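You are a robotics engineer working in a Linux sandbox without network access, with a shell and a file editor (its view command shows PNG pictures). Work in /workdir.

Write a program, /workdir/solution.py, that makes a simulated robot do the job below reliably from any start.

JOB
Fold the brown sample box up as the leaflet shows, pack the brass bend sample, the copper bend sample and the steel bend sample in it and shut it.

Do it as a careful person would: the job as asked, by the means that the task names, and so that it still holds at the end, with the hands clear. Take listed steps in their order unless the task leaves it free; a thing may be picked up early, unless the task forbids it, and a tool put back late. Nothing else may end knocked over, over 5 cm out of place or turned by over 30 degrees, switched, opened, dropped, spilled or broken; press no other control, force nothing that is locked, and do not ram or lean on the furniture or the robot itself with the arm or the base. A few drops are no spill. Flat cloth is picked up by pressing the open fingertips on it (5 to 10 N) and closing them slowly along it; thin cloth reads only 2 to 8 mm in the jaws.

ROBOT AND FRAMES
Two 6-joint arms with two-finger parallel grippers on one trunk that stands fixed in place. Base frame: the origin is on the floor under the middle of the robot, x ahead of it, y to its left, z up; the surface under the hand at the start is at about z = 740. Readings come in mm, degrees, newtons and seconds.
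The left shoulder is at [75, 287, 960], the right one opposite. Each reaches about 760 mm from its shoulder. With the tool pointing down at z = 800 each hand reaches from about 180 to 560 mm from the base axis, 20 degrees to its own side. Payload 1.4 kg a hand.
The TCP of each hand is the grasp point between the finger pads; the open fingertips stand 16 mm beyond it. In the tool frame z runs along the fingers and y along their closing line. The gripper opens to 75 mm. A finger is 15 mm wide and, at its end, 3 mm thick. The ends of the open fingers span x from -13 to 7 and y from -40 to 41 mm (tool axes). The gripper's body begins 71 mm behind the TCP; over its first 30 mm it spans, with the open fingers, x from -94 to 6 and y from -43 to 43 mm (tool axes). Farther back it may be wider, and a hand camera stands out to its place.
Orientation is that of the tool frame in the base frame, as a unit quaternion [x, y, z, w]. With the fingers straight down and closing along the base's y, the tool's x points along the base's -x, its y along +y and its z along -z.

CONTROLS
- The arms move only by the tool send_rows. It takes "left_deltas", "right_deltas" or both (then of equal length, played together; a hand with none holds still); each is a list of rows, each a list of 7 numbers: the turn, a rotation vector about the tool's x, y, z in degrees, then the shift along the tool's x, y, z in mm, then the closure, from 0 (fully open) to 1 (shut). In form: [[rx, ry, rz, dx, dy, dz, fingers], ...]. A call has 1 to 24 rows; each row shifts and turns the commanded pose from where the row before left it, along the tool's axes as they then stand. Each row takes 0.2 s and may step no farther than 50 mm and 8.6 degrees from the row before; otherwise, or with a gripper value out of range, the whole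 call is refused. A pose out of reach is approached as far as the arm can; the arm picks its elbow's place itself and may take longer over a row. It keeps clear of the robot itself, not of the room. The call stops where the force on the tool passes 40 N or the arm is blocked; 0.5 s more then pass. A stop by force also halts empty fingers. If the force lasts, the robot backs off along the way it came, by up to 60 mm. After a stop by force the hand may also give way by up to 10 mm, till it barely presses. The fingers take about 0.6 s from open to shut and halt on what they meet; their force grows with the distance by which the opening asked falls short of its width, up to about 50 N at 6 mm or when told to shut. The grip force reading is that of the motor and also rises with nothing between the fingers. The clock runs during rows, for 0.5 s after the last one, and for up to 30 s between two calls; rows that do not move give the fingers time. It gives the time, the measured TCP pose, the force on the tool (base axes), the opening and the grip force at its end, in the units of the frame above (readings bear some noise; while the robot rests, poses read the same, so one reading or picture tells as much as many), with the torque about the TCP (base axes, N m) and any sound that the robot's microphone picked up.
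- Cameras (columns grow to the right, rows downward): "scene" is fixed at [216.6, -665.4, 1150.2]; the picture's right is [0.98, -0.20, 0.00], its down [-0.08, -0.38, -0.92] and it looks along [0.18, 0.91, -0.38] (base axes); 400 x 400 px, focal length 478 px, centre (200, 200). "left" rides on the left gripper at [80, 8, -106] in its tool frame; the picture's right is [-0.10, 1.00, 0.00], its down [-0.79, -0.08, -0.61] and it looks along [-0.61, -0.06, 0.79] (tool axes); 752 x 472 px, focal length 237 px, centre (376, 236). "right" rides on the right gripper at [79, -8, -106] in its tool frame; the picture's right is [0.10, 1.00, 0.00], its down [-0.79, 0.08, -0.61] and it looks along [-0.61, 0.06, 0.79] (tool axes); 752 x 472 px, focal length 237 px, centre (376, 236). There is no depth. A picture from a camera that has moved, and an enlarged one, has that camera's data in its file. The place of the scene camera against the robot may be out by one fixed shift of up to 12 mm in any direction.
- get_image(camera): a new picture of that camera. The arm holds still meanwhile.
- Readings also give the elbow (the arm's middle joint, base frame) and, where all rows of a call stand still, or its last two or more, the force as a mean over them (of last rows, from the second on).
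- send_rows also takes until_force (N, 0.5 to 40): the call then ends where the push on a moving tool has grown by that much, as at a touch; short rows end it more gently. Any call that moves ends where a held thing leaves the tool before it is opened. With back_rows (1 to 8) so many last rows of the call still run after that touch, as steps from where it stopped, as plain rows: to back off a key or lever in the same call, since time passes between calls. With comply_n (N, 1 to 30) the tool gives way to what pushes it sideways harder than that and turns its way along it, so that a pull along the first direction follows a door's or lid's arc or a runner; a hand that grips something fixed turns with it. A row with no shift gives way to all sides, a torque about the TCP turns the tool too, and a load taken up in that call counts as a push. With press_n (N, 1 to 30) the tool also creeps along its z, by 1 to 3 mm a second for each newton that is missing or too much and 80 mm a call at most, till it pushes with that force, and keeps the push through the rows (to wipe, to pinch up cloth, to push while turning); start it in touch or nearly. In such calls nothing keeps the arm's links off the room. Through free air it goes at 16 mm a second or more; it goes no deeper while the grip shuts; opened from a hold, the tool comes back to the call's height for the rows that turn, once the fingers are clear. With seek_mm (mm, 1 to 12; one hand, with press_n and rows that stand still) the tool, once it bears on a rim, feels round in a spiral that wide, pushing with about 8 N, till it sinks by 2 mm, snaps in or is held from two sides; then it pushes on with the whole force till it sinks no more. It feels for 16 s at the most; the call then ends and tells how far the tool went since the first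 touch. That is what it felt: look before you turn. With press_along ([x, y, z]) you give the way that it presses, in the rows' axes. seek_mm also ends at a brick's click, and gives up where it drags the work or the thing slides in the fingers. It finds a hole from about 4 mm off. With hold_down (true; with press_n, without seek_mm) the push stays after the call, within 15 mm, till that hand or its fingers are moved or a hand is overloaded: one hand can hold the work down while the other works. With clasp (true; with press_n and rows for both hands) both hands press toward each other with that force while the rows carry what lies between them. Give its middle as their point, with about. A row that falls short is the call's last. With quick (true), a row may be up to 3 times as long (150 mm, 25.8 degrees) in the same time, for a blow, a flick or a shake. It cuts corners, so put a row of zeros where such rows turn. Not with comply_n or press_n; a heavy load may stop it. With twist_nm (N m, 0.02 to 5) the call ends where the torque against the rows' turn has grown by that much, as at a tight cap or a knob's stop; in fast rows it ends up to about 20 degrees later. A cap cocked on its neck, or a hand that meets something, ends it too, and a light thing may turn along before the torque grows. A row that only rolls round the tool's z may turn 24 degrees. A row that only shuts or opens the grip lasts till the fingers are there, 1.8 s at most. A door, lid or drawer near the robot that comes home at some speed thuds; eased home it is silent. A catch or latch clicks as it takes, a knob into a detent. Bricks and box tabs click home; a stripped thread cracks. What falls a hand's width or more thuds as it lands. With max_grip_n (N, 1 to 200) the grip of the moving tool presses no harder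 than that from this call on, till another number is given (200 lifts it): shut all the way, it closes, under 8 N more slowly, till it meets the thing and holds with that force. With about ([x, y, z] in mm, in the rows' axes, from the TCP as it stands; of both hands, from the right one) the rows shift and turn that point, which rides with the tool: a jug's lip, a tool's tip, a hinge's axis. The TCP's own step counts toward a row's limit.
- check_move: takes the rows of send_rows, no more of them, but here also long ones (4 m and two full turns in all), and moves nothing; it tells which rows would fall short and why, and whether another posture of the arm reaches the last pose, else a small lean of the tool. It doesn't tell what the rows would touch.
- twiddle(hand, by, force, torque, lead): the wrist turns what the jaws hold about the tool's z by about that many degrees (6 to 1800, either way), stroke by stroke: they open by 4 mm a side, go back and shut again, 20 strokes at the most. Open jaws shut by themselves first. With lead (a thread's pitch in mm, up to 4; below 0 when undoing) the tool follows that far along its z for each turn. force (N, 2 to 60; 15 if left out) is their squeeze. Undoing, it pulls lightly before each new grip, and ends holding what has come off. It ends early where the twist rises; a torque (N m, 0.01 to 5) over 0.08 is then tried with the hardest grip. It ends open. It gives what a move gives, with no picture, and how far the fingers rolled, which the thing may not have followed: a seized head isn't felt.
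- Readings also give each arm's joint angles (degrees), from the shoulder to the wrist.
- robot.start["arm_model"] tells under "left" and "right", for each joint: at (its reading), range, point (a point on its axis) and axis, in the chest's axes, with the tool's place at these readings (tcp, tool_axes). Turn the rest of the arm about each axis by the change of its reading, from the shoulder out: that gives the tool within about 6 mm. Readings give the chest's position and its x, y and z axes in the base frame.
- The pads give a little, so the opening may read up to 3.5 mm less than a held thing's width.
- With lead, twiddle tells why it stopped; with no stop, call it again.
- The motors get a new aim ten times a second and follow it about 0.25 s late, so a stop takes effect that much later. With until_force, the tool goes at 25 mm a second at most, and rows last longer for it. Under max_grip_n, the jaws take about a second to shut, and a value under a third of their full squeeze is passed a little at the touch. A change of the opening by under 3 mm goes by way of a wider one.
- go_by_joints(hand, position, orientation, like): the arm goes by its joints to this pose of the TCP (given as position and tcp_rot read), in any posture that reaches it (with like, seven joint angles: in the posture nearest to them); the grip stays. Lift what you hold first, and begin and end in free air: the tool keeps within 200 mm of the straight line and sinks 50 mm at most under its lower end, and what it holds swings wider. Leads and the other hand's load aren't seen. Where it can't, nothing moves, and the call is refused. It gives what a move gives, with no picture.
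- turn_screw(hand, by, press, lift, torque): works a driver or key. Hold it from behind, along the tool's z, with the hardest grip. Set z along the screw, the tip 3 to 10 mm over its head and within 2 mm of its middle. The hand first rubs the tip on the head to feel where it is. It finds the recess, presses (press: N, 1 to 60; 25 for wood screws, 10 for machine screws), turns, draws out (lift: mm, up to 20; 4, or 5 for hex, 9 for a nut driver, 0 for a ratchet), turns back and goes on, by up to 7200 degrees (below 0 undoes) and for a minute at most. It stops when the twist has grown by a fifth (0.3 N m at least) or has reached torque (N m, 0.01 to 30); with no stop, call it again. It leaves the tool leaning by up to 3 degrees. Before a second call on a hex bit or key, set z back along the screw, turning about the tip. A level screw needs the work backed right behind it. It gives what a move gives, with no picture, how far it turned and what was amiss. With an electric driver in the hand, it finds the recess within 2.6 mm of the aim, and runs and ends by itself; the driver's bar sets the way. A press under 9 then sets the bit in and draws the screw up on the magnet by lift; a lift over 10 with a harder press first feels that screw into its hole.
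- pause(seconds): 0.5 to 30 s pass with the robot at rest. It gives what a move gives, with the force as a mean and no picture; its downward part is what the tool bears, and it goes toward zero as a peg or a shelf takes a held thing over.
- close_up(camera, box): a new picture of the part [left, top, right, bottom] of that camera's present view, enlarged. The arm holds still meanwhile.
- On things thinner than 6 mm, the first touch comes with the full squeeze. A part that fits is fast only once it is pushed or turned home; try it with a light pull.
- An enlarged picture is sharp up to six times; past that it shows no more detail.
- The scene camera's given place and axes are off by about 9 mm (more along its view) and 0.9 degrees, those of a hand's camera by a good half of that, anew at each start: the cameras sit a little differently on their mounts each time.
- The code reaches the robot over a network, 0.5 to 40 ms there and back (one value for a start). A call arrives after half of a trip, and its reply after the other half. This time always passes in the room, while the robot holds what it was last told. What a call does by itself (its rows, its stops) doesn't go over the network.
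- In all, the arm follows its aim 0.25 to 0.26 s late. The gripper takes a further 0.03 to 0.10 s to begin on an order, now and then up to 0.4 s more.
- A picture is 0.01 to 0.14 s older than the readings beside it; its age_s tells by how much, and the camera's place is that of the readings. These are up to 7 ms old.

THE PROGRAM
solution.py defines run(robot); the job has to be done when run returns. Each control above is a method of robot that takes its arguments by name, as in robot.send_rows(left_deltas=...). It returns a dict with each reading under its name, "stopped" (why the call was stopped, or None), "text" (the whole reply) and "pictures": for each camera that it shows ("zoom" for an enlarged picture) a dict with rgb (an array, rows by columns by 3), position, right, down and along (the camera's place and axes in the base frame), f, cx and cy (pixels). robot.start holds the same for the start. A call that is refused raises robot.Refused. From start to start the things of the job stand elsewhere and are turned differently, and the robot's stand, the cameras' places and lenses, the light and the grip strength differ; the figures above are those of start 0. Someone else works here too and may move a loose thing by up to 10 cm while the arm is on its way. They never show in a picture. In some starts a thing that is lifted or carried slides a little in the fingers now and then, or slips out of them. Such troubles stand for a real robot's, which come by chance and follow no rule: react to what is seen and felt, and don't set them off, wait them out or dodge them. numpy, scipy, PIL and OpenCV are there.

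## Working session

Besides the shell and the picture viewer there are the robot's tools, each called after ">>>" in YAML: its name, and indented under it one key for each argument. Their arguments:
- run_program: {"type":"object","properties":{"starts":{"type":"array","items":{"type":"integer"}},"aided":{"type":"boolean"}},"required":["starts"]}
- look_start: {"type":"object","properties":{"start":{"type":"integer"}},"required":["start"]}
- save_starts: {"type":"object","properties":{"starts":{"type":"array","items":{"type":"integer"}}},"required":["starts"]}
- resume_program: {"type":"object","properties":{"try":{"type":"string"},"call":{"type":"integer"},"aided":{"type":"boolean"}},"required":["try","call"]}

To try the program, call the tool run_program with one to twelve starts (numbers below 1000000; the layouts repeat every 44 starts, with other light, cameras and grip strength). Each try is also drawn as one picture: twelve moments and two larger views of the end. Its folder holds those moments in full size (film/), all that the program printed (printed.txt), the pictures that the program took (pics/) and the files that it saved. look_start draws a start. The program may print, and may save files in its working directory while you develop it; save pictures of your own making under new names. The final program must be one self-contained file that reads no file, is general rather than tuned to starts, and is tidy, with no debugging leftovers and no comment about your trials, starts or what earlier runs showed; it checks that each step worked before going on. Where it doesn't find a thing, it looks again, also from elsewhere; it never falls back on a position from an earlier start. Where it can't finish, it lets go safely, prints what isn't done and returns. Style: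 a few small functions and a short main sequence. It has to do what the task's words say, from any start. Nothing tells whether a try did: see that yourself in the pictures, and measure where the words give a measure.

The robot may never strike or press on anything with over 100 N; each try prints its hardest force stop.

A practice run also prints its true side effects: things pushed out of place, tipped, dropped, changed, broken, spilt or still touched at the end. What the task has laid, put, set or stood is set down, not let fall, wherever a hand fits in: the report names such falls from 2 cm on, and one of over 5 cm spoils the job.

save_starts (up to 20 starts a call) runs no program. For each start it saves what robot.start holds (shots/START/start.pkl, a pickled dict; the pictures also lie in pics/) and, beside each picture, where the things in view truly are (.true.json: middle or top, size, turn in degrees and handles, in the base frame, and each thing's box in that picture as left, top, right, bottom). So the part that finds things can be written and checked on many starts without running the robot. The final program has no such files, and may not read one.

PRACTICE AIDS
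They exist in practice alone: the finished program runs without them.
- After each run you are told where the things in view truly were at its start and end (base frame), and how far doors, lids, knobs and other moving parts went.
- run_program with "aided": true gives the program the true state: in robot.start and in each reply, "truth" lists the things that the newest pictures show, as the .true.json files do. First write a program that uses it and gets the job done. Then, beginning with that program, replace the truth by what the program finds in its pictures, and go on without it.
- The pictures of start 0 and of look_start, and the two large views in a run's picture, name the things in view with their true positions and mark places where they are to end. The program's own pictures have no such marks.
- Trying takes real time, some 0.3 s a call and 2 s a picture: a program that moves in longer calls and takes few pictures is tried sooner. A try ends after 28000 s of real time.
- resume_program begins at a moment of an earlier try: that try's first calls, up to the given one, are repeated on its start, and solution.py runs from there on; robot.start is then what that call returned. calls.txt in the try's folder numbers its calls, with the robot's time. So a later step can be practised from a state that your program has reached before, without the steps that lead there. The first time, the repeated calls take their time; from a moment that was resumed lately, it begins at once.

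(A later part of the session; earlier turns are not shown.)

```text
truly, at the end (base frame, mm): brown sample box middle [395.0, 39.0, 741.0], turned 0.0 degrees; brown sample box inside top [395.0, 40.0, 743.0], turned 0.0 degrees; brown sample box wall top middle [395.0, -42.0, 793.0], turned to 79.4 degrees (shut 90.0, open 0.0); brown sample box front wall middle [395.0, -46.0, 767.0], turned to 89.5 degrees (shut 90.0, open 0.0); brown sample box inner wall middle [395.0, -39.0, 769.0], turned to 99.7 degrees (shut 90.0, open 0.0); brown sample box lid middle [395.0, 45.0, 791.0], turned to 92.8 degrees (shut 90.0, open 0.0); brown sample box left lid wing middle [321.0, 42.0, 771.0], turned to 91.2 degrees (shut 90.0, open 0.0); brown sample box left side middle [316.0, 38.0, 767.0], turned to 89.4 degrees (shut 90.0, open 0.0); brown sample box right side middle [474.0, 39.0, 767.0], turned to 89.5 degrees (shut 90.0, open 0.0); brown sample box back wall middle [395.0, 123.0, 767.0], turned to 88.4 degrees (shut 90.0, open 0.0); brown sample box left back ear middle [344.0, 119.0, 767.0], turned to 90.4 degrees (shut 90.0, open 0.0); leaflet middle [740.0, 409.0, 873.0], turned -84.0 degrees
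truly, parts that move: brown sample box left side turns from 90 (shut) to 0 (open) degrees: -0 at the start, -0 to 138.2 on the way, 89.4 at the end; brown sample box left front ear turns from 90 (shut) to 0 (open) degrees: 0 at the start, -6.4 to 163.4 on the way, 89.6 at the end; brown sample box left back ear turns from 90 (shut) to 0 (open) degrees: -0 at the start, -6.4 to 172 on the way, 90.4 at the end; brown sample box front wall turns from 90 (shut) to 0 (open) degrees: 0 at the start, -0.1 to 91.5 on the way, 89.5 at the end; brown sample box wall top turns from 90 (shut) to 0 (open) degrees: 0 at the start, 0 to 95.6 on the way, 79.4 at the end; brown sample box back wall turns from 90 (shut) to 0 (open) degrees: -0.1 at the start, -0.3 to 90.7 on the way, 88.4 at the end; brown sample box inner wall turns from 90 (shut) to 0 (open) degrees: 0 at the start, 0 to 109.2 on the way, 99.7 at the end; brown sample box right side turns from 90 (shut) to 0 (open) degrees: -0 at the start, -0 to 136.6 on the way, 89.5 at the end

start 12: the program ran to its end; ended at 876 s after 974 calls; force stops 0; side effects: sample box front is still touched; sample box inner is still touched; picture: runs/077_start12/film.png
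truly, at the start (base frame, mm): brown sample box middle [489.0, 232.0, 741.0], turned 7.0 degrees; brass bend sample middle [513.0, -93.0, 749.0], turned -150.0 degrees; brown sample box inside top [489.0, 233.0, 743.0], turned 7.0 degrees; copper bend sample middle [425.0, -90.0, 749.0], turned -131.0 degrees; steel bend sample middle [662.0, -54.0, 749.0], turned -149.0 degrees; brown sample box left front ear middle [400.0, 109.0, 741.0], turned to -0.0 degrees (shut 90.0, open 0.0); brown sample box left side middle [386.0, 218.0, 741.0], turned to -0.0 degrees (shut 90.0, open 0.0); brown sample box front wall middle [503.0, 123.0, 741.0], turned to -0.0 degrees (shut 90.0, open 0.0); brown sample box wall top middle [507.0, 94.0, 741.0], turned to -0.0 degrees (shut 90.0, open 0.0); brown sample box left back ear middle [372.0, 327.0, 741.0], turned to 0.0 degrees (shut 90.0, open 0.0); brown sample box inner wall middle [511.0, 66.0, 741.0], turned to -0.0 degrees (shut 90.0, open 0.0); brown sample box back wall middle [475.0, 340.0, 741.0], turned to -0.0 degrees (shut 90.0, open 0.0); brown sample box right front ear middle [607.0, 136.0, 741.0], turned to -0.0 degrees (shut 90.0, open 0.0); brown sample box right side middle [593.0, 245.0, 741.0], turned to -0.0 degrees (shut 90.0, open 0.0); brown sample box left lid wing middle [368.0, 435.0, 741.0], turned to 0.0 degrees (shut 90.0, open 0.0); brown sample box lid middle [462.0, 444.0, 741.0], turned to 0.0 degrees (shut 90.0, open 0.0)
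truly, at the end (base frame, mm): brown sample box middle [400.0, 31.0, 741.0], turned -4.0 degrees; brass bend sample middle [551.0, -138.0, 749.0], turned -163.0 degrees; brown sample box inside top [400.0, 32.0, 743.0], turned -4.0 degrees; copper bend sample middle [320.0, -116.0, 749.0], turned -146.0 degrees; steel bend sample middle [662.0, -54.0, 749.0], turned -149.0 degrees; brown sample box wall top middle [395.0, -50.0, 793.0], turned to 82.2 degrees (shut 90.0, open 0.0); brown sample box inner wall middle [395.0, -47.0, 768.0], turned to 98.3 degrees (shut 90.0, open 0.0); brown sample box front wall middle [395.0, -53.0, 767.0], turned to 89.6 degrees (shut 90.0, open 0.0); brown sample box left front ear middle [345.0, -47.0, 768.0], turned to 89.6 degrees (shut 90.0, open 0.0); brown sample box right front ear middle [445.0, -53.0, 768.0], turned to 89.6 degrees (shut 90.0, open 0.0); brown sample box right back ear middle [457.0, 101.0, 768.0], turned to 103.4 degrees (shut 90.0, open 0.0); brown sample box left side middle [321.0, 36.0, 767.0], turned to 88.8 degrees (shut 90.0, open 0.0); brown sample box back wall middle [408.0, 140.0, 742.0], turned to 0.0 degrees (shut 90.0, open 0.0); brown sample box right side middle [480.0, 25.0, 767.0], turned to 88.7 degrees (shut 90.0, open 0.0); brown sample box left back ear middle [355.0, 114.0, 768.0], turned to 90.5 degrees (shut 90.0, open 0.0); brown sample box right lid wing middle [509.0, 241.0, 742.0], turned to 0.1 degrees (shut 90.0, open 0.0)
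truly, parts that move: brown sample box left front ear turns from 90 (shut) to 0 (open) degrees: -0 at the start, -6.3 to 162.2 on the way, 89.6 at the end; brown sample box left side turns from 90 (shut) to 0 (open) degrees: -0 at the start, -0 to 138.1 on the way, 88.8 at the end; brown sample box front wall turns from 90 (shut) to 0 (open) degrees: -0 at the start, -0.2 to 90.9 on the way, 89.6 at the end; brown sample box wall top turns from 90 (shut) to 0 (open) degrees: -0 at the start, -0 to 97.4 on the way, 82.2 at the end; brown sample box left back ear turns from 90 (shut) to 0 (open) degrees: 0 at the start, -6.3 to 172 on the way, 90.5 at the end; brown sample box inner wall turns from 90 (shut) to 0 (open) degrees: -0 at the start, -0 to 109.9 on the way, 98.3 at the end; brown sample box back wall turns from 90 (shut) to 0 (open) degrees: -0 at the start, -0.2 to 2.3 on the way, 0 at the end; brown sample box right front ear turns from 90 (shut) to 0 (open) degrees: -0 at the start, -3.7 to 160.9 on the way, 89.6 at the end

start 13: the program ran to its end; ended at 870 s after 945 calls; force stops 0; side effects: sample box front is still touched; sample box inner is still touched; picture: runs/077_start13/film.png
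truly, at the start (base frame, mm): brown sample box middle [410.0, 108.0, 742.0], turned -9.0 degrees; brass bend sample middle [328.0, -221.0, 749.0], turned 119.0 degrees; brown sample box inside top [411.0, 110.0, 743.0], turned -9.0 degrees; copper bend sample middle [410.0, -242.0, 749.0], turned 131.0 degrees; steel bend sample middle [470.0, -155.0, 749.0], turned -16.0 degrees; brown sample box left front ear middle [289.0, 16.0, 742.0], turned to 0.0 degrees (shut 90.0, open 0.0); brown sample box left side middle [307.0, 125.0, 742.0], turned to -0.0 degrees (shut 90.0, open 0.0); brown sample box front wall middle [393.0, 0.0, 742.0], turned to 0.0 degrees (shut 90.0, open 0.0); brown sample box wall top middle [388.0, -29.0, 742.0], turned to 0.0 degrees (shut 90.0, open 0.0); brown sample box inner wall middle [383.0, -57.0, 742.0], turned to 0.0 degrees (shut 90.0, open 0.0); brown sample box left back ear middle [325.0, 233.0, 742.0], turned to -0.0 degrees (shut 90.0, open 0.0); brown sample box back wall middle [428.0, 216.0, 742.0], turned to -0.1 degrees (shut 90.0, open 0.0); brown sample box right front ear middle [496.0, -17.0, 742.0], turned to 0.0 degrees (shut 90.0, open 0.0); brown sample box right side middle [514.0, 91.0, 742.0], turned to -0.0 degrees (shut 90.0, open 0.0); brown sample box left lid wing middle [353.0, 338.0, 741.0], turned to 0.0 degrees (shut 90.0, open 0.0); brown sample box right back ear middle [531.0, 199.0, 742.0], turned to -0.0 degrees (shut 90.0, open 0.0)
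truly, at the end (base frame, mm): brown sample box middle [408.0, 35.0, 741.0], turned -3.0 degrees; brass bend sample middle [328.0, -221.0, 749.0], turned 119.0 degrees; brown sample box inside top [408.0, 36.0, 743.0], turned -3.0 degrees; copper bend sample middle [410.0, -242.0, 749.0], turned 131.0 degrees; steel bend sample middle [501.0, -182.0, 749.0], turned 16.0 degrees; brown sample box inner wall middle [404.0, -43.0, 769.0], turned to 101.2 degrees (shut 90.0, open 0.0); brown sample box front wall middle [404.0, -49.0, 767.0], turned to 89.8 degrees (shut 90.0, open 0.0); brown sample box wall top middle [404.0, -46.0, 793.0], turned to 79.2 degrees (shut 90.0, open 0.0); brown sample box left front ear middle [354.0, -43.0, 768.0], turned to 89.6 degrees (shut 90.0, open 0.0); brown sample box right front ear middle [454.0, -49.0, 768.0], turned to 89.6 degrees (shut 90.0, open 0.0); brown sample box right back ear middle [464.0, 106.0, 768.0], turned to 103.4 degrees (shut 90.0, open 0.0); brown sample box left side middle [329.0, 39.0, 767.0], turned to 88.7 degrees (shut 90.0, open 0.0); brown sample box back wall middle [414.0, 144.0, 741.0], turned to 0.0 degrees (shut 90.0, open 0.0); brown sample box right side middle [488.0, 31.0, 767.0], turned to 88.6 degrees (shut 90.0, open 0.0); brown sample box left back ear middle [361.0, 118.0, 768.0], turned to 90.9 degrees (shut 90.0, open 0.0); brown sample box lid middle [419.0, 249.0, 741.0], turned to -0.0 degrees (shut 90.0, open 0.0)
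truly, parts that move: brown sample box left front ear turns from 90 (shut) to 0 (open) degrees: 0 at the start, -5.3 to 159.7 on the way, 89.6 at the end; brown sample box left side turns from 90 (shut) to 0 (open) degrees: -0 at the start, -0 to 137.6 on the way, 88.7 at the end; brown sample box front wall turns from 90 (shut) to 0 (open) degrees: 0 at the start, -0.1 to 91.4 on the way, 89.8 at the end; brown sample box wall top turns from 90 (shut) to 0 (open) degrees: 0 at the start, 0 to 98.3 on the way, 79.2 at the end; brown sample box inner wall turns from 90 (shut) to 0 (open) degrees: 0 at the start, 0 to 111.9 on the way, 101.2 at the end; brown sample box left back ear turns from 90 (shut) to 0 (open) degrees: -0 at the start, -5.3 to 172 on the way, 90.9 at the end; brown sample box back wall turns from 90 (shut) to 0 (open) degrees: -0.1 at the start, -0.4 to 2.3 on the way, 0 at the end; brown sample box right front ear turns from 90 (shut) to 0 (open) degrees: 0 at the start, -4.4 to 160.3 on the way, 89.6 at the end

start 14: the program ran to its end; ended at 834 s after 909 calls; force stops 0; side effects: sample box front is still touched; sample box inner is still touched; picture: runs/077_start14/film.png
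truly, at the start (base frame, mm): brown sample box middle [314.0, 127.0, 742.0], turned -2.0 degrees; brass bend sample middle [486.0, -174.0, 749.0], turned -105.0 degrees; brown sample box inside top [314.0, 129.0, 743.0], turned -2.0 degrees; copper bend sample middle [374.0, -186.0, 749.0], turned -16.0 degrees; steel bend sample middle [502.0, -55.0, 749.0], turned 69.0 degrees; brown sample box inner wall middle [309.0, -40.0, 742.0], turned to 0.0 degrees (shut 90.0, open 0.0); brown sample box left side middle [210.0, 131.0, 742.0], turned to -0.0 degrees (shut 90.0, open 0.0); brown sample box front wall middle [310.0, 18.0, 742.0], turned to 0.0 degrees (shut 90.0, open 0.0); brown sample box left front ear middle [206.0, 21.0, 742.0], turned to 0.0 degrees (shut 90.0, open 0.0); brown sample box wall top middle [310.0, -11.0, 742.0], turned to 0.0 degrees (shut 90.0, open 0.0); brown sample box right front ear middle [415.0, 14.0, 742.0], turned to 0.0 degrees (shut 90.0, open 0.0); brown sample box left back ear middle [213.0, 240.0, 742.0], turned to -0.0 degrees (shut 90.0, open 0.0); brown sample box back wall middle [318.0, 237.0, 742.0], turned to -0.1 degrees (shut 90.0, open 0.0); brown sample box right side middle [419.0, 124.0, 742.0], turned to -0.0 degrees (shut 90.0, open 0.0); brown sample box right back ear middle [422.0, 233.0, 742.0], turned to -0.0 degrees (shut 90.0, open 0.0); brown sample box lid middle [321.0, 341.0, 741.0], turned to 0.1 degrees (shut 90.0, open 0.0)
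truly, at the end (base frame, mm): brown sample box middle [406.0, 28.0, 741.0], turned -5.0 degrees; brass bend sample middle [486.0, -174.0, 749.0], turned -105.0 degrees; brown sample box inside top [406.0, 29.0, 743.0], turned -5.0 degrees; copper bend sample middle [382.0, -213.0, 749.0], turned 15.0 degrees; steel bend sample middle [525.0, -94.0, 749.0], turned 24.0 degrees; brown sample box inner wall middle [399.0, -50.0, 768.0], turned to 100.6 degrees (shut 90.0, open 0.0); brown sample box wall top middle [398.0, -53.0, 793.0], turned to 79.8 degrees (shut 90.0, open 0.0); brown sample box front wall middle [398.0, -56.0, 767.0], turned to 89.6 degrees (shut 90.0, open 0.0); brown sample box left front ear middle [348.0, -48.0, 768.0], turned to 89.6 degrees (shut 90.0, open 0.0); brown sample box right front ear middle [449.0, -58.0, 768.0], turned to 89.6 degrees (shut 90.0, open 0.0); brown sample box right back ear middle [464.0, 97.0, 768.0], turned to 103.4 degrees (shut 90.0, open 0.0); brown sample box left side middle [327.0, 35.0, 767.0], turned to 88.7 degrees (shut 90.0, open 0.0); brown sample box back wall middle [416.0, 137.0, 741.0], turned to 0.0 degrees (shut 90.0, open 0.0); brown sample box left back ear middle [362.0, 112.0, 768.0], turned to 90.8 degrees (shut 90.0, open 0.0); brown sample box right side middle [485.0, 20.0, 767.0], turned to 88.6 degrees (shut 90.0, open 0.0); brown sample box lid middle [425.0, 241.0, 742.0], turned to -0.0 degrees (shut 90.0, open 0.0)
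truly, parts that move: brown sample box inner wall turns from 90 (shut) to 0 (open) degrees: 0 at the start, 0 to 110.6 on the way, 100.6 at the end; brown sample box left side turns from 90 (shut) to 0 (open) degrees: -0 at the start, -0 to 138.9 on the way, 88.7 at the end; brown sample box front wall turns from 90 (shut) to 0 (open) degrees: 0 at the start, -0.1 to 91.5 on the way, 89.6 at the end; brown sample box left front ear turns from 90 (shut) to 0 (open) degrees: 0 at the start, -8 to 163.8 on the way, 89.6 at the end; brown sample box wall top turns from 90 (shut) to 0 (open) degrees: 0 at the start, 0 to 95.4 on the way, 79.8 at the end; brown sample box right front ear turns from 90 (shut) to 0 (open) degrees: 0 at the start, -3.5 to 165.6 on the way, 89.6 at the end; brown sample box left back ear turns from 90 (shut) to 0 (open) degrees: -0 at the start, -8 to 172 on the way, 90.8 at the end; brown sample box back wall turns from 90 (shut) to 0 (open) degrees: -0.1 at the start, -0.6 to 2.4 on the way, 0 at the end

start 19: the program ran to its end; ended at 878 s after 960 calls; force stops 0; side effects: sample box front is still touched; sample box inner is still touched; picture: runs/077_start19/film.png
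truly, at the start (base frame, mm): brown sample box middle [422.0, 109.0, 742.0], turned 60.0 degrees; brass bend sample middle [483.0, -129.0, 749.0], turned -67.0 degrees; brown sample box inside top [421.0, 110.0, 743.0], turned 60.0 degrees; copper bend sample middle [587.0, -200.0, 749.0], turned -133.0 degrees; steel bend sample middle [398.0, -204.0, 749.0], turned 139.0 degrees; brown sample box left back ear middle [275.0, 74.0, 742.0], turned to -0.0 degrees (shut 90.0, open 0.0); brown sample box left side middle [370.0, 19.0, 742.0], turned to -0.0 degrees (shut 90.0, open 0.0); brown sample box left lid wing middle [187.0, 137.0, 741.0], turned to 0.0 degrees (shut 90.0, open 0.0); brown sample box back wall middle [327.0, 164.0, 742.0], turned to -0.1 degrees (shut 90.0, open 0.0); brown sample box lid middle [236.0, 217.0, 741.0], turned to 0.1 degrees (shut 90.0, open 0.0); brown sample box right back ear middle [380.0, 255.0, 742.0], turned to -0.0 degrees (shut 90.0, open 0.0); brown sample box left front ear middle [465.0, -36.0, 742.0], turned to -0.0 degrees (shut 90.0, open 0.0); brown sample box right lid wing middle [281.0, 300.0, 741.0], turned to 0.0 degrees (shut 90.0, open 0.0); brown sample box lid flap middle [150.0, 266.0, 741.0], turned to -0.0 degrees (shut 90.0, open 0.0); brown sample box right side middle [474.0, 200.0, 742.0], turned to -0.0 degrees (shut 90.0, open 0.0); brown sample box front wall middle [517.0, 55.0, 742.0], turned to -0.1 degrees (shut 90.0, open 0.0)
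truly, at the end (base frame, mm): brown sample box middle [412.0, 33.0, 741.0], turned -4.0 degrees; brass bend sample middle [507.0, -197.0, 749.0], turned 14.0 degrees; brown sample box inside top [412.0, 35.0, 743.0], turned -4.0 degrees; copper bend sample middle [587.0, -200.0, 749.0], turned -133.0 degrees; steel bend sample middle [398.0, -204.0, 749.0], turned 139.0 degrees; brown sample box wall top middle [407.0, -47.0, 793.0], turned to 80.8 degrees (shut 90.0, open 0.0); brown sample box inner wall middle [408.0, -44.0, 768.0], turned to 99.6 degrees (shut 90.0, open 0.0); brown sample box front wall middle [407.0, -50.0, 767.0], turned to 90.3 degrees (shut 90.0, open 0.0); brown sample box left front ear middle [357.0, -44.0, 768.0], turned to 89.8 degrees (shut 90.0, open 0.0); brown sample box right front ear middle [458.0, -50.0, 768.0], turned to 89.8 degrees (shut 90.0, open 0.0); brown sample box right back ear middle [469.0, 104.0, 768.0], turned to 103.4 degrees (shut 90.0, open 0.0); brown sample box left side middle [333.0, 38.0, 767.0], turned to 88.9 degrees (shut 90.0, open 0.0); brown sample box back wall middle [419.0, 143.0, 742.0], turned to 0.0 degrees (shut 90.0, open 0.0); brown sample box left back ear middle [366.0, 117.0, 768.0], turned to 90.8 degrees (shut 90.0, open 0.0); brown sample box right side middle [492.0, 29.0, 767.0], turned to 88.8 degrees (shut 90.0, open 0.0); brown sample box lid middle [425.0, 247.0, 742.0], turned to -0.0 degrees (shut 90.0, open 0.0)
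truly, parts that move: brown sample box left back ear turns from 90 (shut) to 0 (open) degrees: -0 at the start, -6.4 to 172 on the way, 90.8 at the end; brown sample box left side turns from 90 (shut) to 0 (open) degrees: -0 at the start, -0 to 138.2 on the way, 88.9 at the end; brown sample box left lid wing turns from 90 (shut) to 0 (open) degrees: 0 at the start, 0 to 0.3 on the way, 0.2 at the end; brown sample box back wall turns from 90 (shut) to 0 (open) degrees: -0.1 at the start, -0.2 to 2.3 on the way, 0 at the end; brown sample box lid turns from 90 (shut) to 0 (open) degrees: 0.1 at the start, -0.3 to 0.1 on the way, -0 at the end; brown sample box right back ear turns from 90 (shut) to 0 (open) degrees: -0 at the start, -5 to 172 on the way, 103.4 at the end; brown sample box left front ear turns from 90 (shut) to 0 (open) degrees: -0 at the start, -6.4 to 161.8 on the way, 89.8 at the end; brown sample box right lid wing turns from 90 (shut) to 0 (open) degrees: 0 at the start, 0 to 1 on the way, 0.2 at the end

start 20: the program ran to its end; ended at 1126 s after 1343 calls; force stops 0; side effects: none; picture: runs/077_start20/film.png
truly, at the start (base frame, mm): brown sample box middle [340.0, 142.0, 742.0], turned 8.0 degrees; brass bend sample middle [454.0, -63.0, 749.0], turned -8.0 degrees; brown sample box inside top [340.0, 144.0, 743.0], turned 8.0 degrees; copper bend sample middle [419.0, -132.0, 749.0], turned 3.0 degrees; steel bend sample middle [588.0, -89.0, 749.0], turned 93.0 degrees; brown sample box left side middle [236.0, 128.0, 742.0], turned to -0.0 degrees (shut 90.0, open 0.0); brown sample box front wall middle [355.0, 33.0, 742.0], turned to 0.0 degrees (shut 90.0, open 0.0); brown sample box back wall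 middle [325.0, 251.0, 742.0], turned to -0.1 degrees (shut 90.0, open 0.0); brown sample box left front ear middle [251.0, 19.0, 742.0], turned to 0.0 degrees (shut 90.0, open 0.0); brown sample box left back ear middle [222.0, 236.0, 742.0], turned to -0.0 degrees (shut 90.0, open 0.0); brown sample box wall top middle [359.0, 5.0, 742.0], turned to 0.0 degrees (shut 90.0, open 0.0); brown sample box right side middle [444.0, 156.0, 742.0], turned to -0.0 degrees (shut 90.0, open 0.0); brown sample box inner wall middle [362.0, -24.0, 742.0], turned to 0.0 degrees (shut 90.0, open 0.0); brown sample box right front ear middle [458.0, 47.0, 742.0], turned to 0.0 degrees (shut 90.0, open 0.0); brown sample box right back ear middle [429.0, 264.0, 742.0], turned to -0.0 degrees (shut 90.0, open 0.0); brown sample box lid middle [311.0, 354.0, 741.0], turned to 0.1 degrees (shut 90.0, open 0.0)
truly, at the end (base frame, mm): brown sample box middle [402.0, 32.0, 741.0], turned 1.0 degrees; brown sample box inside top [402.0, 34.0, 743.0], turned 1.0 degrees; brown sample box wall top middle [404.0, -49.0, 793.0], turned to 80.5 degrees (shut 90.0, open 0.0); brown sample box front wall middle [404.0, -52.0, 767.0], turned to 89.5 degrees (shut 90.0, open 0.0); brown sample box inner wall middle [404.0, -45.0, 768.0], turned to 98.6 degrees (shut 90.0, open 0.0); brown sample box left front ear middle [354.0, -50.0, 767.0], turned to 89.6 degrees (shut 90.0, open 0.0); brown sample box lid middle [402.0, 37.0, 790.0], turned to 92.1 degrees (shut 90.0, open 0.0); brown sample box right side middle [482.0, 34.0, 767.0], turned to 89.4 degrees (shut 90.0, open 0.0); brown sample box left lid wing middle [329.0, 33.0, 770.0], turned to 93.6 degrees (shut 90.0, open 0.0);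 brown sample box left side middle [323.0, 30.0, 767.0], turned to 89.4 degrees (shut 90.0, open 0.0); brown sample box back wall middle [400.0, 116.0, 767.0], turned to 89.7 degrees (shut 90.0, open 0.0); brown sample box left back ear middle [350.0, 112.0, 767.0], turned to 89.6 degrees (shut 90.0, open 0.0); leaflet middle [746.0, 178.0, 873.0], turned -92.0 degrees
truly, parts that move: brown sample box left side turns from 90 (shut) to 0 (open) degrees: -0 at the start, -0 to 138.4 on the way, 89.4 at the end; brown sample box front wall turns from 90 (shut) to 0 (open) degrees: 0 at the start, -0.1 to 91.1 on the way, 89.5 at the end; brown sample box back wall turns from 90 (shut) to 0 (open) degrees: -0.1 at the start, -0.4 to 90.5 on the way, 89.7 at the end; brown sample box left front ear turns from 90 (shut) to 0 (open) degrees: 0 at the start, -6.7 to 159.4 on the way, 89.6 at the end; brown sample box left back ear turns from 90 (shut) to 0 (open) degrees: -0 at the start, -6.6 to 172 on the way, 89.6 at the end; brown sample box wall top turns from 90 (shut) to 0 (open) degrees: 0 at the start, 0 to 97.6 on the way, 80.5 at the end; brown sample box right side turns from 90 (shut) to 0 (open) degrees: -0 at the start, -0 to 137.3 on the way, 89.4 at the end; brown sample box inner wall turns from 90 (shut) to 0 (open) degrees: 0 at the start, 0 to 111.8 on the way, 98.6 at the end

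start 21: the program ran to its end; ended at 836 s after 930 calls; force stops 0; side effects: sample box front is still touched; sample box inner is still touched; picture: runs/077_start21/film.png
truly, at the start (base frame, mm): brown sample box middle [477.0, 49.0, 742.0], turned -3.0 degrees; brass bend sample middle [336.0, -80.0, 752.0], turned 67.0 degrees; brown sample box inside top [477.0, 50.0, 743.0], turned -3.0 degrees; copper bend sample middle [352.0, -203.0, 749.0], turned 79.0 degrees; steel bend sample middle [500.0, -190.0, 749.0], turned 113.0 degrees; brown sample box left side middle [372.0, 53.0, 742.0], turned to -0.0 degrees (shut 90.0, open 0.0); brown sample box left back ear middle [377.0, 163.0, 742.0], turned to 0.0 degrees (shut 90.0, open 0.0); brown sample box left front ear middle [367.0, -57.0, 741.0], turned to -0.0 degrees (shut 90.0, open 0.0); brown sample box back wall middle [482.0, 158.0, 742.0], turned to -0.0 degrees (shut 90.0, open 0.0); brown sample box left lid wing middle [392.0, 270.0, 742.0], turned to -0.0 degrees (shut 90.0, open 0.0); brown sample box front wall middle [472.0, -61.0, 742.0], turned to -0.0 degrees (shut 90.0, open 0.0); brown sample box lid middle [486.0, 263.0, 742.0], turned to 0.0 degrees (shut 90.0, open 0.0); brown sample box wall top middle [470.0, -90.0, 742.0], turned to -0.0 degrees (shut 90.0, open 0.0); brown sample box inner wall middle [469.0, -118.0, 742.0], turned to -0.0 degrees (shut 90.0, open 0.0); brown sample box right side middle [581.0, 44.0, 742.0], turned to 0.0 degrees (shut 90.0, open 0.0); brown sample box right back ear middle [586.0, 153.0, 742.0], turned to -0.0 degrees (shut 90.0, open 0.0)
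truly, at the end (base frame, mm): brown sample box middle [400.0, 41.0, 742.0], turned 2.0 degrees; brass bend sample middle [313.0, -155.0, 749.0], turned 66.0 degrees; brown sample box inside top [400.0, 42.0, 743.0], turned 2.0 degrees; copper bend sample middle [352.0, -203.0, 749.0], turned 79.0 degrees; steel bend sample middle [580.0, -218.0, 749.0], turned -171.0 degrees; brown sample box wall top middle [402.0, -40.0, 793.0], turned to 86.1 degrees (shut 90.0, open 0.0); brown sample box inner wall middle [402.0, -37.0, 768.0], turned to 94.5 degrees (shut 90.0, open 0.0); brown sample box front wall middle [402.0, -44.0, 767.0], turned to 90.1 degrees (shut 90.0, open 0.0); brown sample box left front ear middle [352.0, -42.0, 768.0], turned to 89.7 degrees (shut 90.0, open 0.0); brown sample box right front ear middle [452.0, -39.0, 767.0], turned to 89.7 degrees (shut 90.0, open 0.0); brown sample box left back ear middle [346.0, 114.0, 767.0], turned to 102.0 degrees (shut 90.0, open 0.0); brown sample box left side middle [320.0, 38.0, 767.0], turned to 89.0 degrees (shut 90.0, open 0.0); brown sample box back wall middle [396.0, 150.0, 742.0], turned to -0.0 degrees (shut 90.0, open 0.0); brown sample box right side middle [479.0, 43.0, 767.0], turned to 89.0 degrees (shut 90.0, open 0.0); brown sample box left lid wing middle [299.0, 255.0, 742.0], turned to 0.3 degrees (shut 90.0, open 0.0); brown sample box lid middle [393.0, 255.0, 741.0], turned to 0.0 degrees (shut 90.0, open 0.0)
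truly, parts that move: brown sample box left side turns from 90 (shut) to 0 (open) degrees: -0 at the start, -0 to 138.9 on the way, 89 at the end; brown sample box left back ear turns from 90 (shut) to 0 (open) degrees: 0 at the start, -7.8 to 172 on the way, 102 at the end; brown sample box left front ear turns from 90 (shut) to 0 (open) degrees: -0 at the start, -7.9 to 156.5 on the way, 89.7 at the end; brown sample box back wall turns from 90 (shut) to 0 (open) degrees: -0 at the start, -0.9 to 2.2 on the way, -0 at the end; brown sample box left lid wing turns from 90 (shut) to 0 (open) degrees: -0 at the start, -0 to 0.5 on the way, 0.3 at the end; brown sample box front wall turns from 90 (shut) to 0 (open) degrees: -0 at the start, -0.1 to 91.4 on the way, 90.1 at the end; brown sample box lid turns from 90 (shut) to 0 (open) degrees: 0 at the start, -0.4 to 0.1 on the way, 0 at the end; brown sample box wall top turns from 90 (shut) to 0 (open) degrees: -0 at the start, -0 to 98.5 on the way, 86.1 at the end
```

```bash
cd /workdir; sh dev/sum 077 | cut -c1-260
```

```text
== runs/077_start10: survey:66 raise_sid:516 fold_fron:799 roll_fron:920 fold_back:1116 pack_samp:1363 crease_li:1849 shut_box:1955 
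fold_front_ears: the far front ear does not stay in
   at 633 fold_front_ears:1414 [413. 142.  -1.] FS=73 FFE=91
fold_back_ears: the far back ear does not stay in
   at 925 fold_back_ears:1627 [394.  35.  -2.] FBE=101
crease_lid: stopped in row 2 (left hand): the force on the tool passed its limit at 40 N (the readings are from after the stop); the commanded pose is now the measured on
   at 1250 crease_lid:1644>bend:1302>curl:1266 [405.  30.  -4.] FBE=103
== runs/077_start12: survey:66 raise_sid:448 fold_fron:546 roll_fron:663 
fold_back_ears: the far back ear does not stay in
   at 680 fold_back_ears:1627 [398.  34.  -2.] FBE=101
fold_back_ears: the far back ear does not stay in
   at 768 fold_back_ears:1627 [407.  30.  -6.] FBE=103
fold_back_ears: the far back ear does not stay in
   at 876 fold_back_ears:1627 [407.  34.  -3.] FBE=103
GAVE UP 
== runs/077_start13: survey:66 raise_sid:402 fold_fron:525 roll_fron:634 
fold_back_ears: the far back ear does not stay in
   at 672 fold_back_ears:1627 [396.  40.  -2.] FBE=100
fold_back_ears: the far back ear does not stay in
   at 760 fold_back_ears:1627 [401.  36.  -5.] FBE=103
fold_back_ears: the far back ear does not stay in
   at 870 fold_back_ears:1627 [398.  35.  -3.] FBE=103
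GAVE UP 
== runs/077_start14: survey:66 raise_sid:387 fold_fron:483 roll_fron:598 
fold_back_ears: the far back ear does not stay in
   at 638 fold_back_ears:1627 [399.  39.  -3.] FBE=101
fold_back_ears: the far back ear does not stay in
   at 726 fold_back_ears:1627 [408.  38.  -5.] FBE=103
fold_back_ears: the far back ear does not stay in
   at 834 fold_back_ears:1627 [406.  33.  -4.] FBE=103
GAVE UP 
== runs/077_start16: survey:66 raise_sid:541 fold_fron:654 roll_fron:765 
fold_back_ears: the far back ear does not stay in
   at 773 fold_back_ears:1627 [397.  38.  -1.] FBE=101
fold_back_ears: the far back ear does not stay in
   at 875 fold_back_ears:1627 [406.  27.  -4.] FBE=103
fold_back_ears: the far back ear does not stay in
   at 966 fold_back_ears:1627 [419.  21.  -7.] FBE=103
GAVE UP 
== runs/077_start18: survey:66 raise_sid:456 
fold_front_ears: the near front ear does not stay in
   at 623 fold_front_ears:1414 [383. 150.   3.] NS=71 NFE=54
fold_front_ears: the near front ear does not stay in
   at 811 fold_front_ears:1414 [393. 151.   4.] NS=71 NFE=89
fold_front_ears: the near front ear does not stay in
   at 1004 fold_front_ears:1414 [396. 153.   5.] NS=71 NFE=94
GAVE UP 
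== runs/077_start19: survey:66 raise_sid:462 fold_fron:560 roll_fron:675 
fold_back_ears: the far back ear does not stay in
   at 700 fold_back_ears:1627 [395.  42.  -0.] FBE=100
fold_back_ears: the far back ear does not stay in
   at 790 fold_back_ears:1627 [398.  43.  -1.] FBE=103
fold_back_ears: the far back ear does not stay in
   at 878 fold_back_ears:1627 [402.  40.  -3.] FBE=103
GAVE UP 
== runs/077_start2: survey:66 raise_sid:435 fold_fron:529 roll_fron:640 
fold_back_ears: the far back ear does not stay in
   at 660 fold_back_ears:1627 [400.  37.  -2.] FBE=101
fold_back_ears: the far back ear does not stay in
   at 748 fold_back_ears:1627 [406.  36.  -3.] FBE=103
fold_back_ears: the far back ear does not stay in
   at 836 fold_back_ears:1627 [414.  31.  -5.] FBE=103
GAVE UP 
== runs/077_start20: survey:66 raise_sid:421 fold_fron:550 roll_fron:667 fold_back:746 pack_samp:895 crease_li:1237 shut_box:1343 
== runs/077_start21: survey:66 raise_sid:484 fold_fron:615 roll_fron:728 
fold_back_ears: a pose is out of reach
   at 654 fold_back_ears:1613>arrange:1060>tow:1921>tow:1023>let_go:1009>set_opening:923 [393.  40.   0.] 
fold_back_ears: the far back ear does not stay in
   at 750 fold_back_ears:1627 [400.  44.  -1.] 
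fold_back_ears: the near back ear does not stay in
   at 836 fold_back_ears:1627 [398.  45.   2.] NBE=102
GAVE UP 
== runs/077_start3: survey:66 raise_sid:352 fold_fron:463 roll_fron:578 fold_back:898 pack_samp:1121 
raise_sides: stopped in row 3 (left hand): the force on the tool passed its limit at 40 N (the readings are from after the stop); the commanded pose is now the measured o
   at 224 raise_sides:1362>bend:1302>curl:1266 [399. 144.   6.] FS=73 FFE=-1 FBE=-1
fold_back_ears: the far back ear does not stay in
   at 613 fold_back_ears:1627 [399.  39.  -2.] FBE=101
fold_back_ears: the far back ear does not stay in
   at 713 fold_back_ears:1627 [405.  40.  -4.] FBE=103
crease_lid: stopped in row 2 (left hand): the force on the tool passed its limit at 40 N (the readings are from after the stop); the commanded pose is now the measured on
   at 1120 crease_lid:1644>bend:1302>curl:1287 [392.  31.   3.] NS=74 FS=73 FFE=84 FBE=103 WT=43 IW=60 FWg=85
crease_lid: the front wall is not in the hand
   at 1185 crease_lid:1644>bend:1297>arrange:1060>tow:1921>tow:1018>grip_front:1004 [381.  10.   6.] NS=92 FS=92 NFE=139 WT=34 IW=70 FWg=94
crease_lid: the front wall is not in the hand
   at 1209 crease_lid:1644>bend:1297>arrange:1060>tow:1921>tow:1018>grip_front:1004 [394.  21.   6.] NS=81 FS=81 NFE=113 FFE=115 FW=67 WT=61 IW=47
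GAVE UP 
== runs/077_start9: survey:66 raise_sid:384 fold_fron:478 roll_fron:585 
fold_back_ears: the far back ear does not stay in
   at 627 fold_back_ears:1627 [401.  37.  -2.] FBE=101
fold_back_ears: the far back ear does not stay in
   at 716 fold_back_ears:1627 [405.  36.  -4.] FBE=103
fold_back_ears: the far back ear does not stay in
   at 807 fold_back_ears:1627 [409.  39.  -5.] FBE=103
GAVE UP 
```

```bash
cd /workdir && tail -32 runs/077_start13/out.txt | cut -c1-220; diff dev/sol_076.py dev/sol_077.py
```

```text
537 shut r -35,-69,27 F3,5,-3 g19/46 WT=92 IW=69
540 rock -1400 r -35,-72,25 F-5,-5,0 g10/52 NS=88 WT=68 IW=112 BW=0
541 back r -37,-72,26 F5,5,-2 g8/52 WT=70 IW=110
!! 543.9 heard: click, click
544 rock 1500 r -38,-77,18 F1,3,-13 g12/52 FW=90 WT=80 IW=100
546 back r -32,-75,21 F-2,-5,2 g10/13 
  look left (82, 31) [ 0.9 -2.4 -0. ] [395.2 155.    3.1]
  look left (82, 31) [ 0.9 -2.7 -0. ] [395.2 155.3   3.2]
561 rolled 82 90 91 l 1,16,107 F-3,1,0 g74/0 
CKPT roll_front 634
588 tow [395. 155.   3.] > [393.  40.   0.] = [395.  42.  -0.]
611 ear l -75,37,31 F-6,1,2 g0/20 NBE=172
627 ear l 75,36,33 F7,-2,-3 g0/15 FS=89 NBE=91 FBE=172
640 ear l 73,35,33 F7,-1,-3 g0/10 
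654 ear l 71,36,34 F6,-2,-2 g0/10 
668 ear l 70,35,35 F8,-2,-3 g0/10 
fold_back_ears: the far back ear does not stay in
   at 672 fold_back_ears:1627 [396.  40.  -2.] FBE=100
715 ear l 73,36,36 F7,-1,-2 g0/10 FBE=172
729 ear l 72,35,36 F7,-1,-3 g0/9 
742 ear l 71,36,36 F8,-3,-2 g0/19 
756 ear l 71,36,37 F7,-3,-3 g0/18 
fold_back_ears: the far back ear does not stay in
   at 760 fold_back_ears:1627 [401.  36.  -5.] FBE=103
798 tow [402.  37.  -5.] > [393.  40.   0.] = [393.  39.  -0.]
824 ear l 76,34,36 F7,-0,-2 g0/10 FBE=172
838 ear l 73,36,36 F8,-1,-2 g0/0 
852 ear l 72,36,36 F7,-2,-2 g0/11 
866 ear l 71,37,36 F7,-2,-3 g0/10 
fold_back_ears: the far back ear does not stay in
   at 870 fold_back_ears:1627 [398.  35.  -3.] FBE=103
GAVE UP 
212a213
>         self.white = self.metal('steel') & (green > 100)
716c717
<     """Takes a picture, from a new pose if one is given, and fits the estimate to it; None if the box isn't seen."""
---
>     """Takes a picture, from a new pose if one is given, and fits the estimate to it; None if it fits too poorly."""
725a727
>     glimpsed = good > 22
732a735,736
>     if best is before and arm.calibrated and not glimpsed:
>         raise Trouble('the box is not to be seen')
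809a814,822
> def opened(mask, radius):
>     return cv2.morphologyEx(mask.astype(np.uint8), cv2.MORPH_OPEN, disc(radius))
> 
> 
> def small_parts(mask):
>     _, labels, boxes, _ = cv2.connectedComponentsWithStats(mask.astype(np.uint8), connectivity=4)
>     return boxes[labels, 2:4].max(2) * CELL < 110
> 
> 
822c835,838
<     """Where the table is, and how far it is free of the leaflet and whatever else stands at its back."""
---
>     """Where the table is, and how far it is free of the leaflet and whatever else stands at its back.
> 
>     The table's rim is green too, so a place counts as its top only if there is green under it as well.
>     """
825c841,842
<         green = sum(picture.from_above(view, picture.table, GRID) > 0.5 for picture, view in sights) > 0
---
>         green, under, white = (np.array([picture.from_above(view, getattr(picture, layer), GRID, height) > 0.5 for picture, view in sights])
>                                for layer, height in (('table', 0), ('table', -30), ('white', 0)))
828,829c845,847
<         free = largest(cv2.morphologyEx((green | blank).astype(np.uint8), cv2.MORPH_OPEN, disc(2)))
<         self.top = depth_in(hull_of(free & green & ~blank))
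---
>         seen = largest(opened(green.any(0) | blank, 2))
>         self.top = depth_in(hull_of(seen & (green & under).any(0) & ~blank))
>         free = seen & (blank | (green.sum(0) > white.sum(0)))
833c851
<         self.free = depth_in(~largest((free == 0) & (GRID[..., 0] > 420)))
---
>         self.free = depth_in(opened((free == 0) & (self.top > 8) & (GRID[..., 0] > 420), 2) == 0)
844c862
< def spot_sample(name, sights, near=None):
---
> def spot_sample(name, sights, allowed):
851,852c869
<         _, labels, boxes, _ = cv2.connectedComponentsWithStats((metal > 0.5).astype(np.uint8), connectivity=4)
<         metal[boxes[labels, 2:4].max(2) * CELL > 110] *= 0.1
---
>         metal[~small_parts(metal > 0.5) & ~small_parts(opened(metal > 0.5, 3))] *= 0.1
854c871
<     score *= (GRID[..., 1] < 400 if near is None else np.linalg.norm(GRID - near[:2], axis=2) < 140) / seen
---
>     score *= allowed / seen
861,862c878
<     metal = picture.from_above(view, picture.metal(name), grid, 13) > 0.5
<     metal = cv2.morphologyEx(metal.astype(np.uint8), cv2.MORPH_OPEN, disc(1))
---
>     metal = opened(picture.from_above(view, picture.metal(name), grid, 13) > 0.5, 1) * np.pad(disc(44), 6)
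879c895
<     found = {name: spot_sample(name, sights) for name in SAMPLES}
---
>     found = {name: spot_sample(name, sights, GRID[..., 1] < 400) for name in SAMPLES}
886c902
<     arm = rig.right
---
>     arm, allowed = rig.right, (rig.table.free > 0) & (rig.table.top > 0) & (GRID[..., 1] < 400)
890c906
<         guess = spot_sample(name, look_round(rig, arm, RIGHT_VIEWS)) if guess is None else guess
---
>         guess = spot_sample(name, look_round(rig, arm, RIGHT_VIEWS), allowed) if guess is None else guess
895c911
<         place = spot_sample(name, [(picture, view)], guess)
---
>         place = spot_sample(name, [(picture, view)], allowed & (np.linalg.norm(GRID - guess[:2], axis=2) < 140))
1067c1083
<                Table.read(rig.table.free, spots) - 42, (520 - far) / 3, far - 250, spots[:, 0] - 262]
---
>                Table.read(rig.table.free, spots) - 55, (520 - far) / 3, (far - 300) / 2, spots[:, 0] - 280]
1070c1086
<     return spots[np.argsort(cost)[:100]]
---
>     return spots[np.argsort(cost)[:240:2]]
1134a1151,1159
> def ways_to_set(arm, spots, pitch):
>     """Poses that set a sample down on one of these spots so that it can be taken again for packing."""
>     for spot in spots:
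>         for yaw in (arm.bearing(spot), 80):
>             goal, again = (tool_pose((*spot, TABLE + 3), yaw, 0, lean) for lean in (pitch, -26))
>             if all(arm.easy(T) for T in (goal, raised(goal, 45), again)):
>                 yield goal
> 
> 
1142,1143c1167
<         goals = (tool_pose((*spot, TABLE + 3), yaw, 0, grasp[1]) for spot in spots for yaw in (arm.bearing(spot), 80))
<         goal = next((goal for goal in goals if arm.easy(goal) and arm.easy(raised(goal, 45))), grasp[0])
---
>         goal = next(ways_to_set(arm, spots, grasp[1]), grasp[0])
1385c1409
<             regrip(rig, rig.left, 58)
---
>             regrip(rig, rig.left, 74)
1425,1426c1449,1450
<     arm.opening, arm.point = 58, vec(6, inner * 30.2, 16)
<     goal = rig.tool(63 * outward + (0, 62, CARD), yaw, 2 * inner, -30, arm.point)
---
>     arm.opening, arm.point = 74, vec(6, inner * 38.2, 16)
>     goal = rig.tool(47 * outward + (0, 62, CARD), yaw, 2 * inner, -30, arm.point)
1442c1466
<     regrip(rig, rig.left, 13 + 1.7 * (89 - angle), 3, max_grip_n=10)
---
>     regrip(rig, rig.left, 26 + 2.2 * (89 - angle), 3, max_grip_n=10)
1476a1501,1516
> def tip_front(rig, arm):
>     """Presses the wall top flat and the inner wall half down. If that rests on an ear, eases off and presses farther out."""
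>     def step(radius, angle, force, t):
>         return front_step(rig, on_arc(WALL_TOP, radius, angle, 0)[0], vec(0, *force), -43 + 10 * t, 54 - 6 * t)
> 
>     shares = np.linspace(0, 1, 9)[1:]
>     for radius in (26, 32, 38, 42):
>         rig.play({arm: [step(radius, 170 + 35 * t, (1.5, -min(13, 8 + 12 * t)), t) for t in shares]}, 1)
>         rep(rig, arm, 'flat')
>         if rig.where(arm)[2] < 38:
>             return True
>         rig.play({arm: [step(radius + 6 * t, 190 - 30 * t, (1.5 + 3.5 * t, -max(2, 13 - 18 * t)), 1 - t) for t in shares]}, 2)
>         rep(rig, arm, 'eased')
>     return False
> 
> 
1478,1483c1518,1519
<     """Presses the wall top flat, then pinches the inner wall against the front wall until its tabs snap into their slots."""
<     clicks = rig.clicks
<     rig.play({arm: [front_step(rig, on_arc(WALL_TOP, 26, 170 + 35 * t, 0)[0], vec(0, 1.5, -min(13, 9 + 12 * t)), -43 + 10 * t, 54 - 6 * t)
<                     for t in np.linspace(0, 1, 9)[1:]]}, 1)
<     rep(rig, arm, 'flat')
<     path = []
---
>     """Pinches the inner wall against the front wall until its tabs snap into their slots."""
>     path, clicks = [], rig.clicks
1495c1531
<         if arm.gap < 12:
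---
>         if 5 < arm.gap < 12:
1541c1577
<     regrip(rig, left, 58)
---
>     regrip(rig, left, 74)
1546c1582
<     rig.locked = lock_front(rig, right)
---
>     rig.locked = tip_front(rig, right) and lock_front(rig, right)
1553c1589
<     regrip(rig, left, 58)
---
>     regrip(rig, left, 74)
1569c1605
<     if min(map(rig.angle, walls)) < 80:
---
>     if not rig.locked or rig.angle('near side') + rig.angle('far side') < 158:
1583c1619
<         for _ in range(3):
---
>         for view in ((0, 175, 110), (0, 175, 110), (-35, 190, 110), (30, 160, 110)):
1586c1622
<             look(rig, left, rig.tool((0, 200, 110), -90, 0, -15), {ear: (0, rig.angle(ear), 100)})
---
>             look(rig, left, rig.tool(view, -90, 0, -15), {ear: (0, rig.angle(ear), 100)})
```

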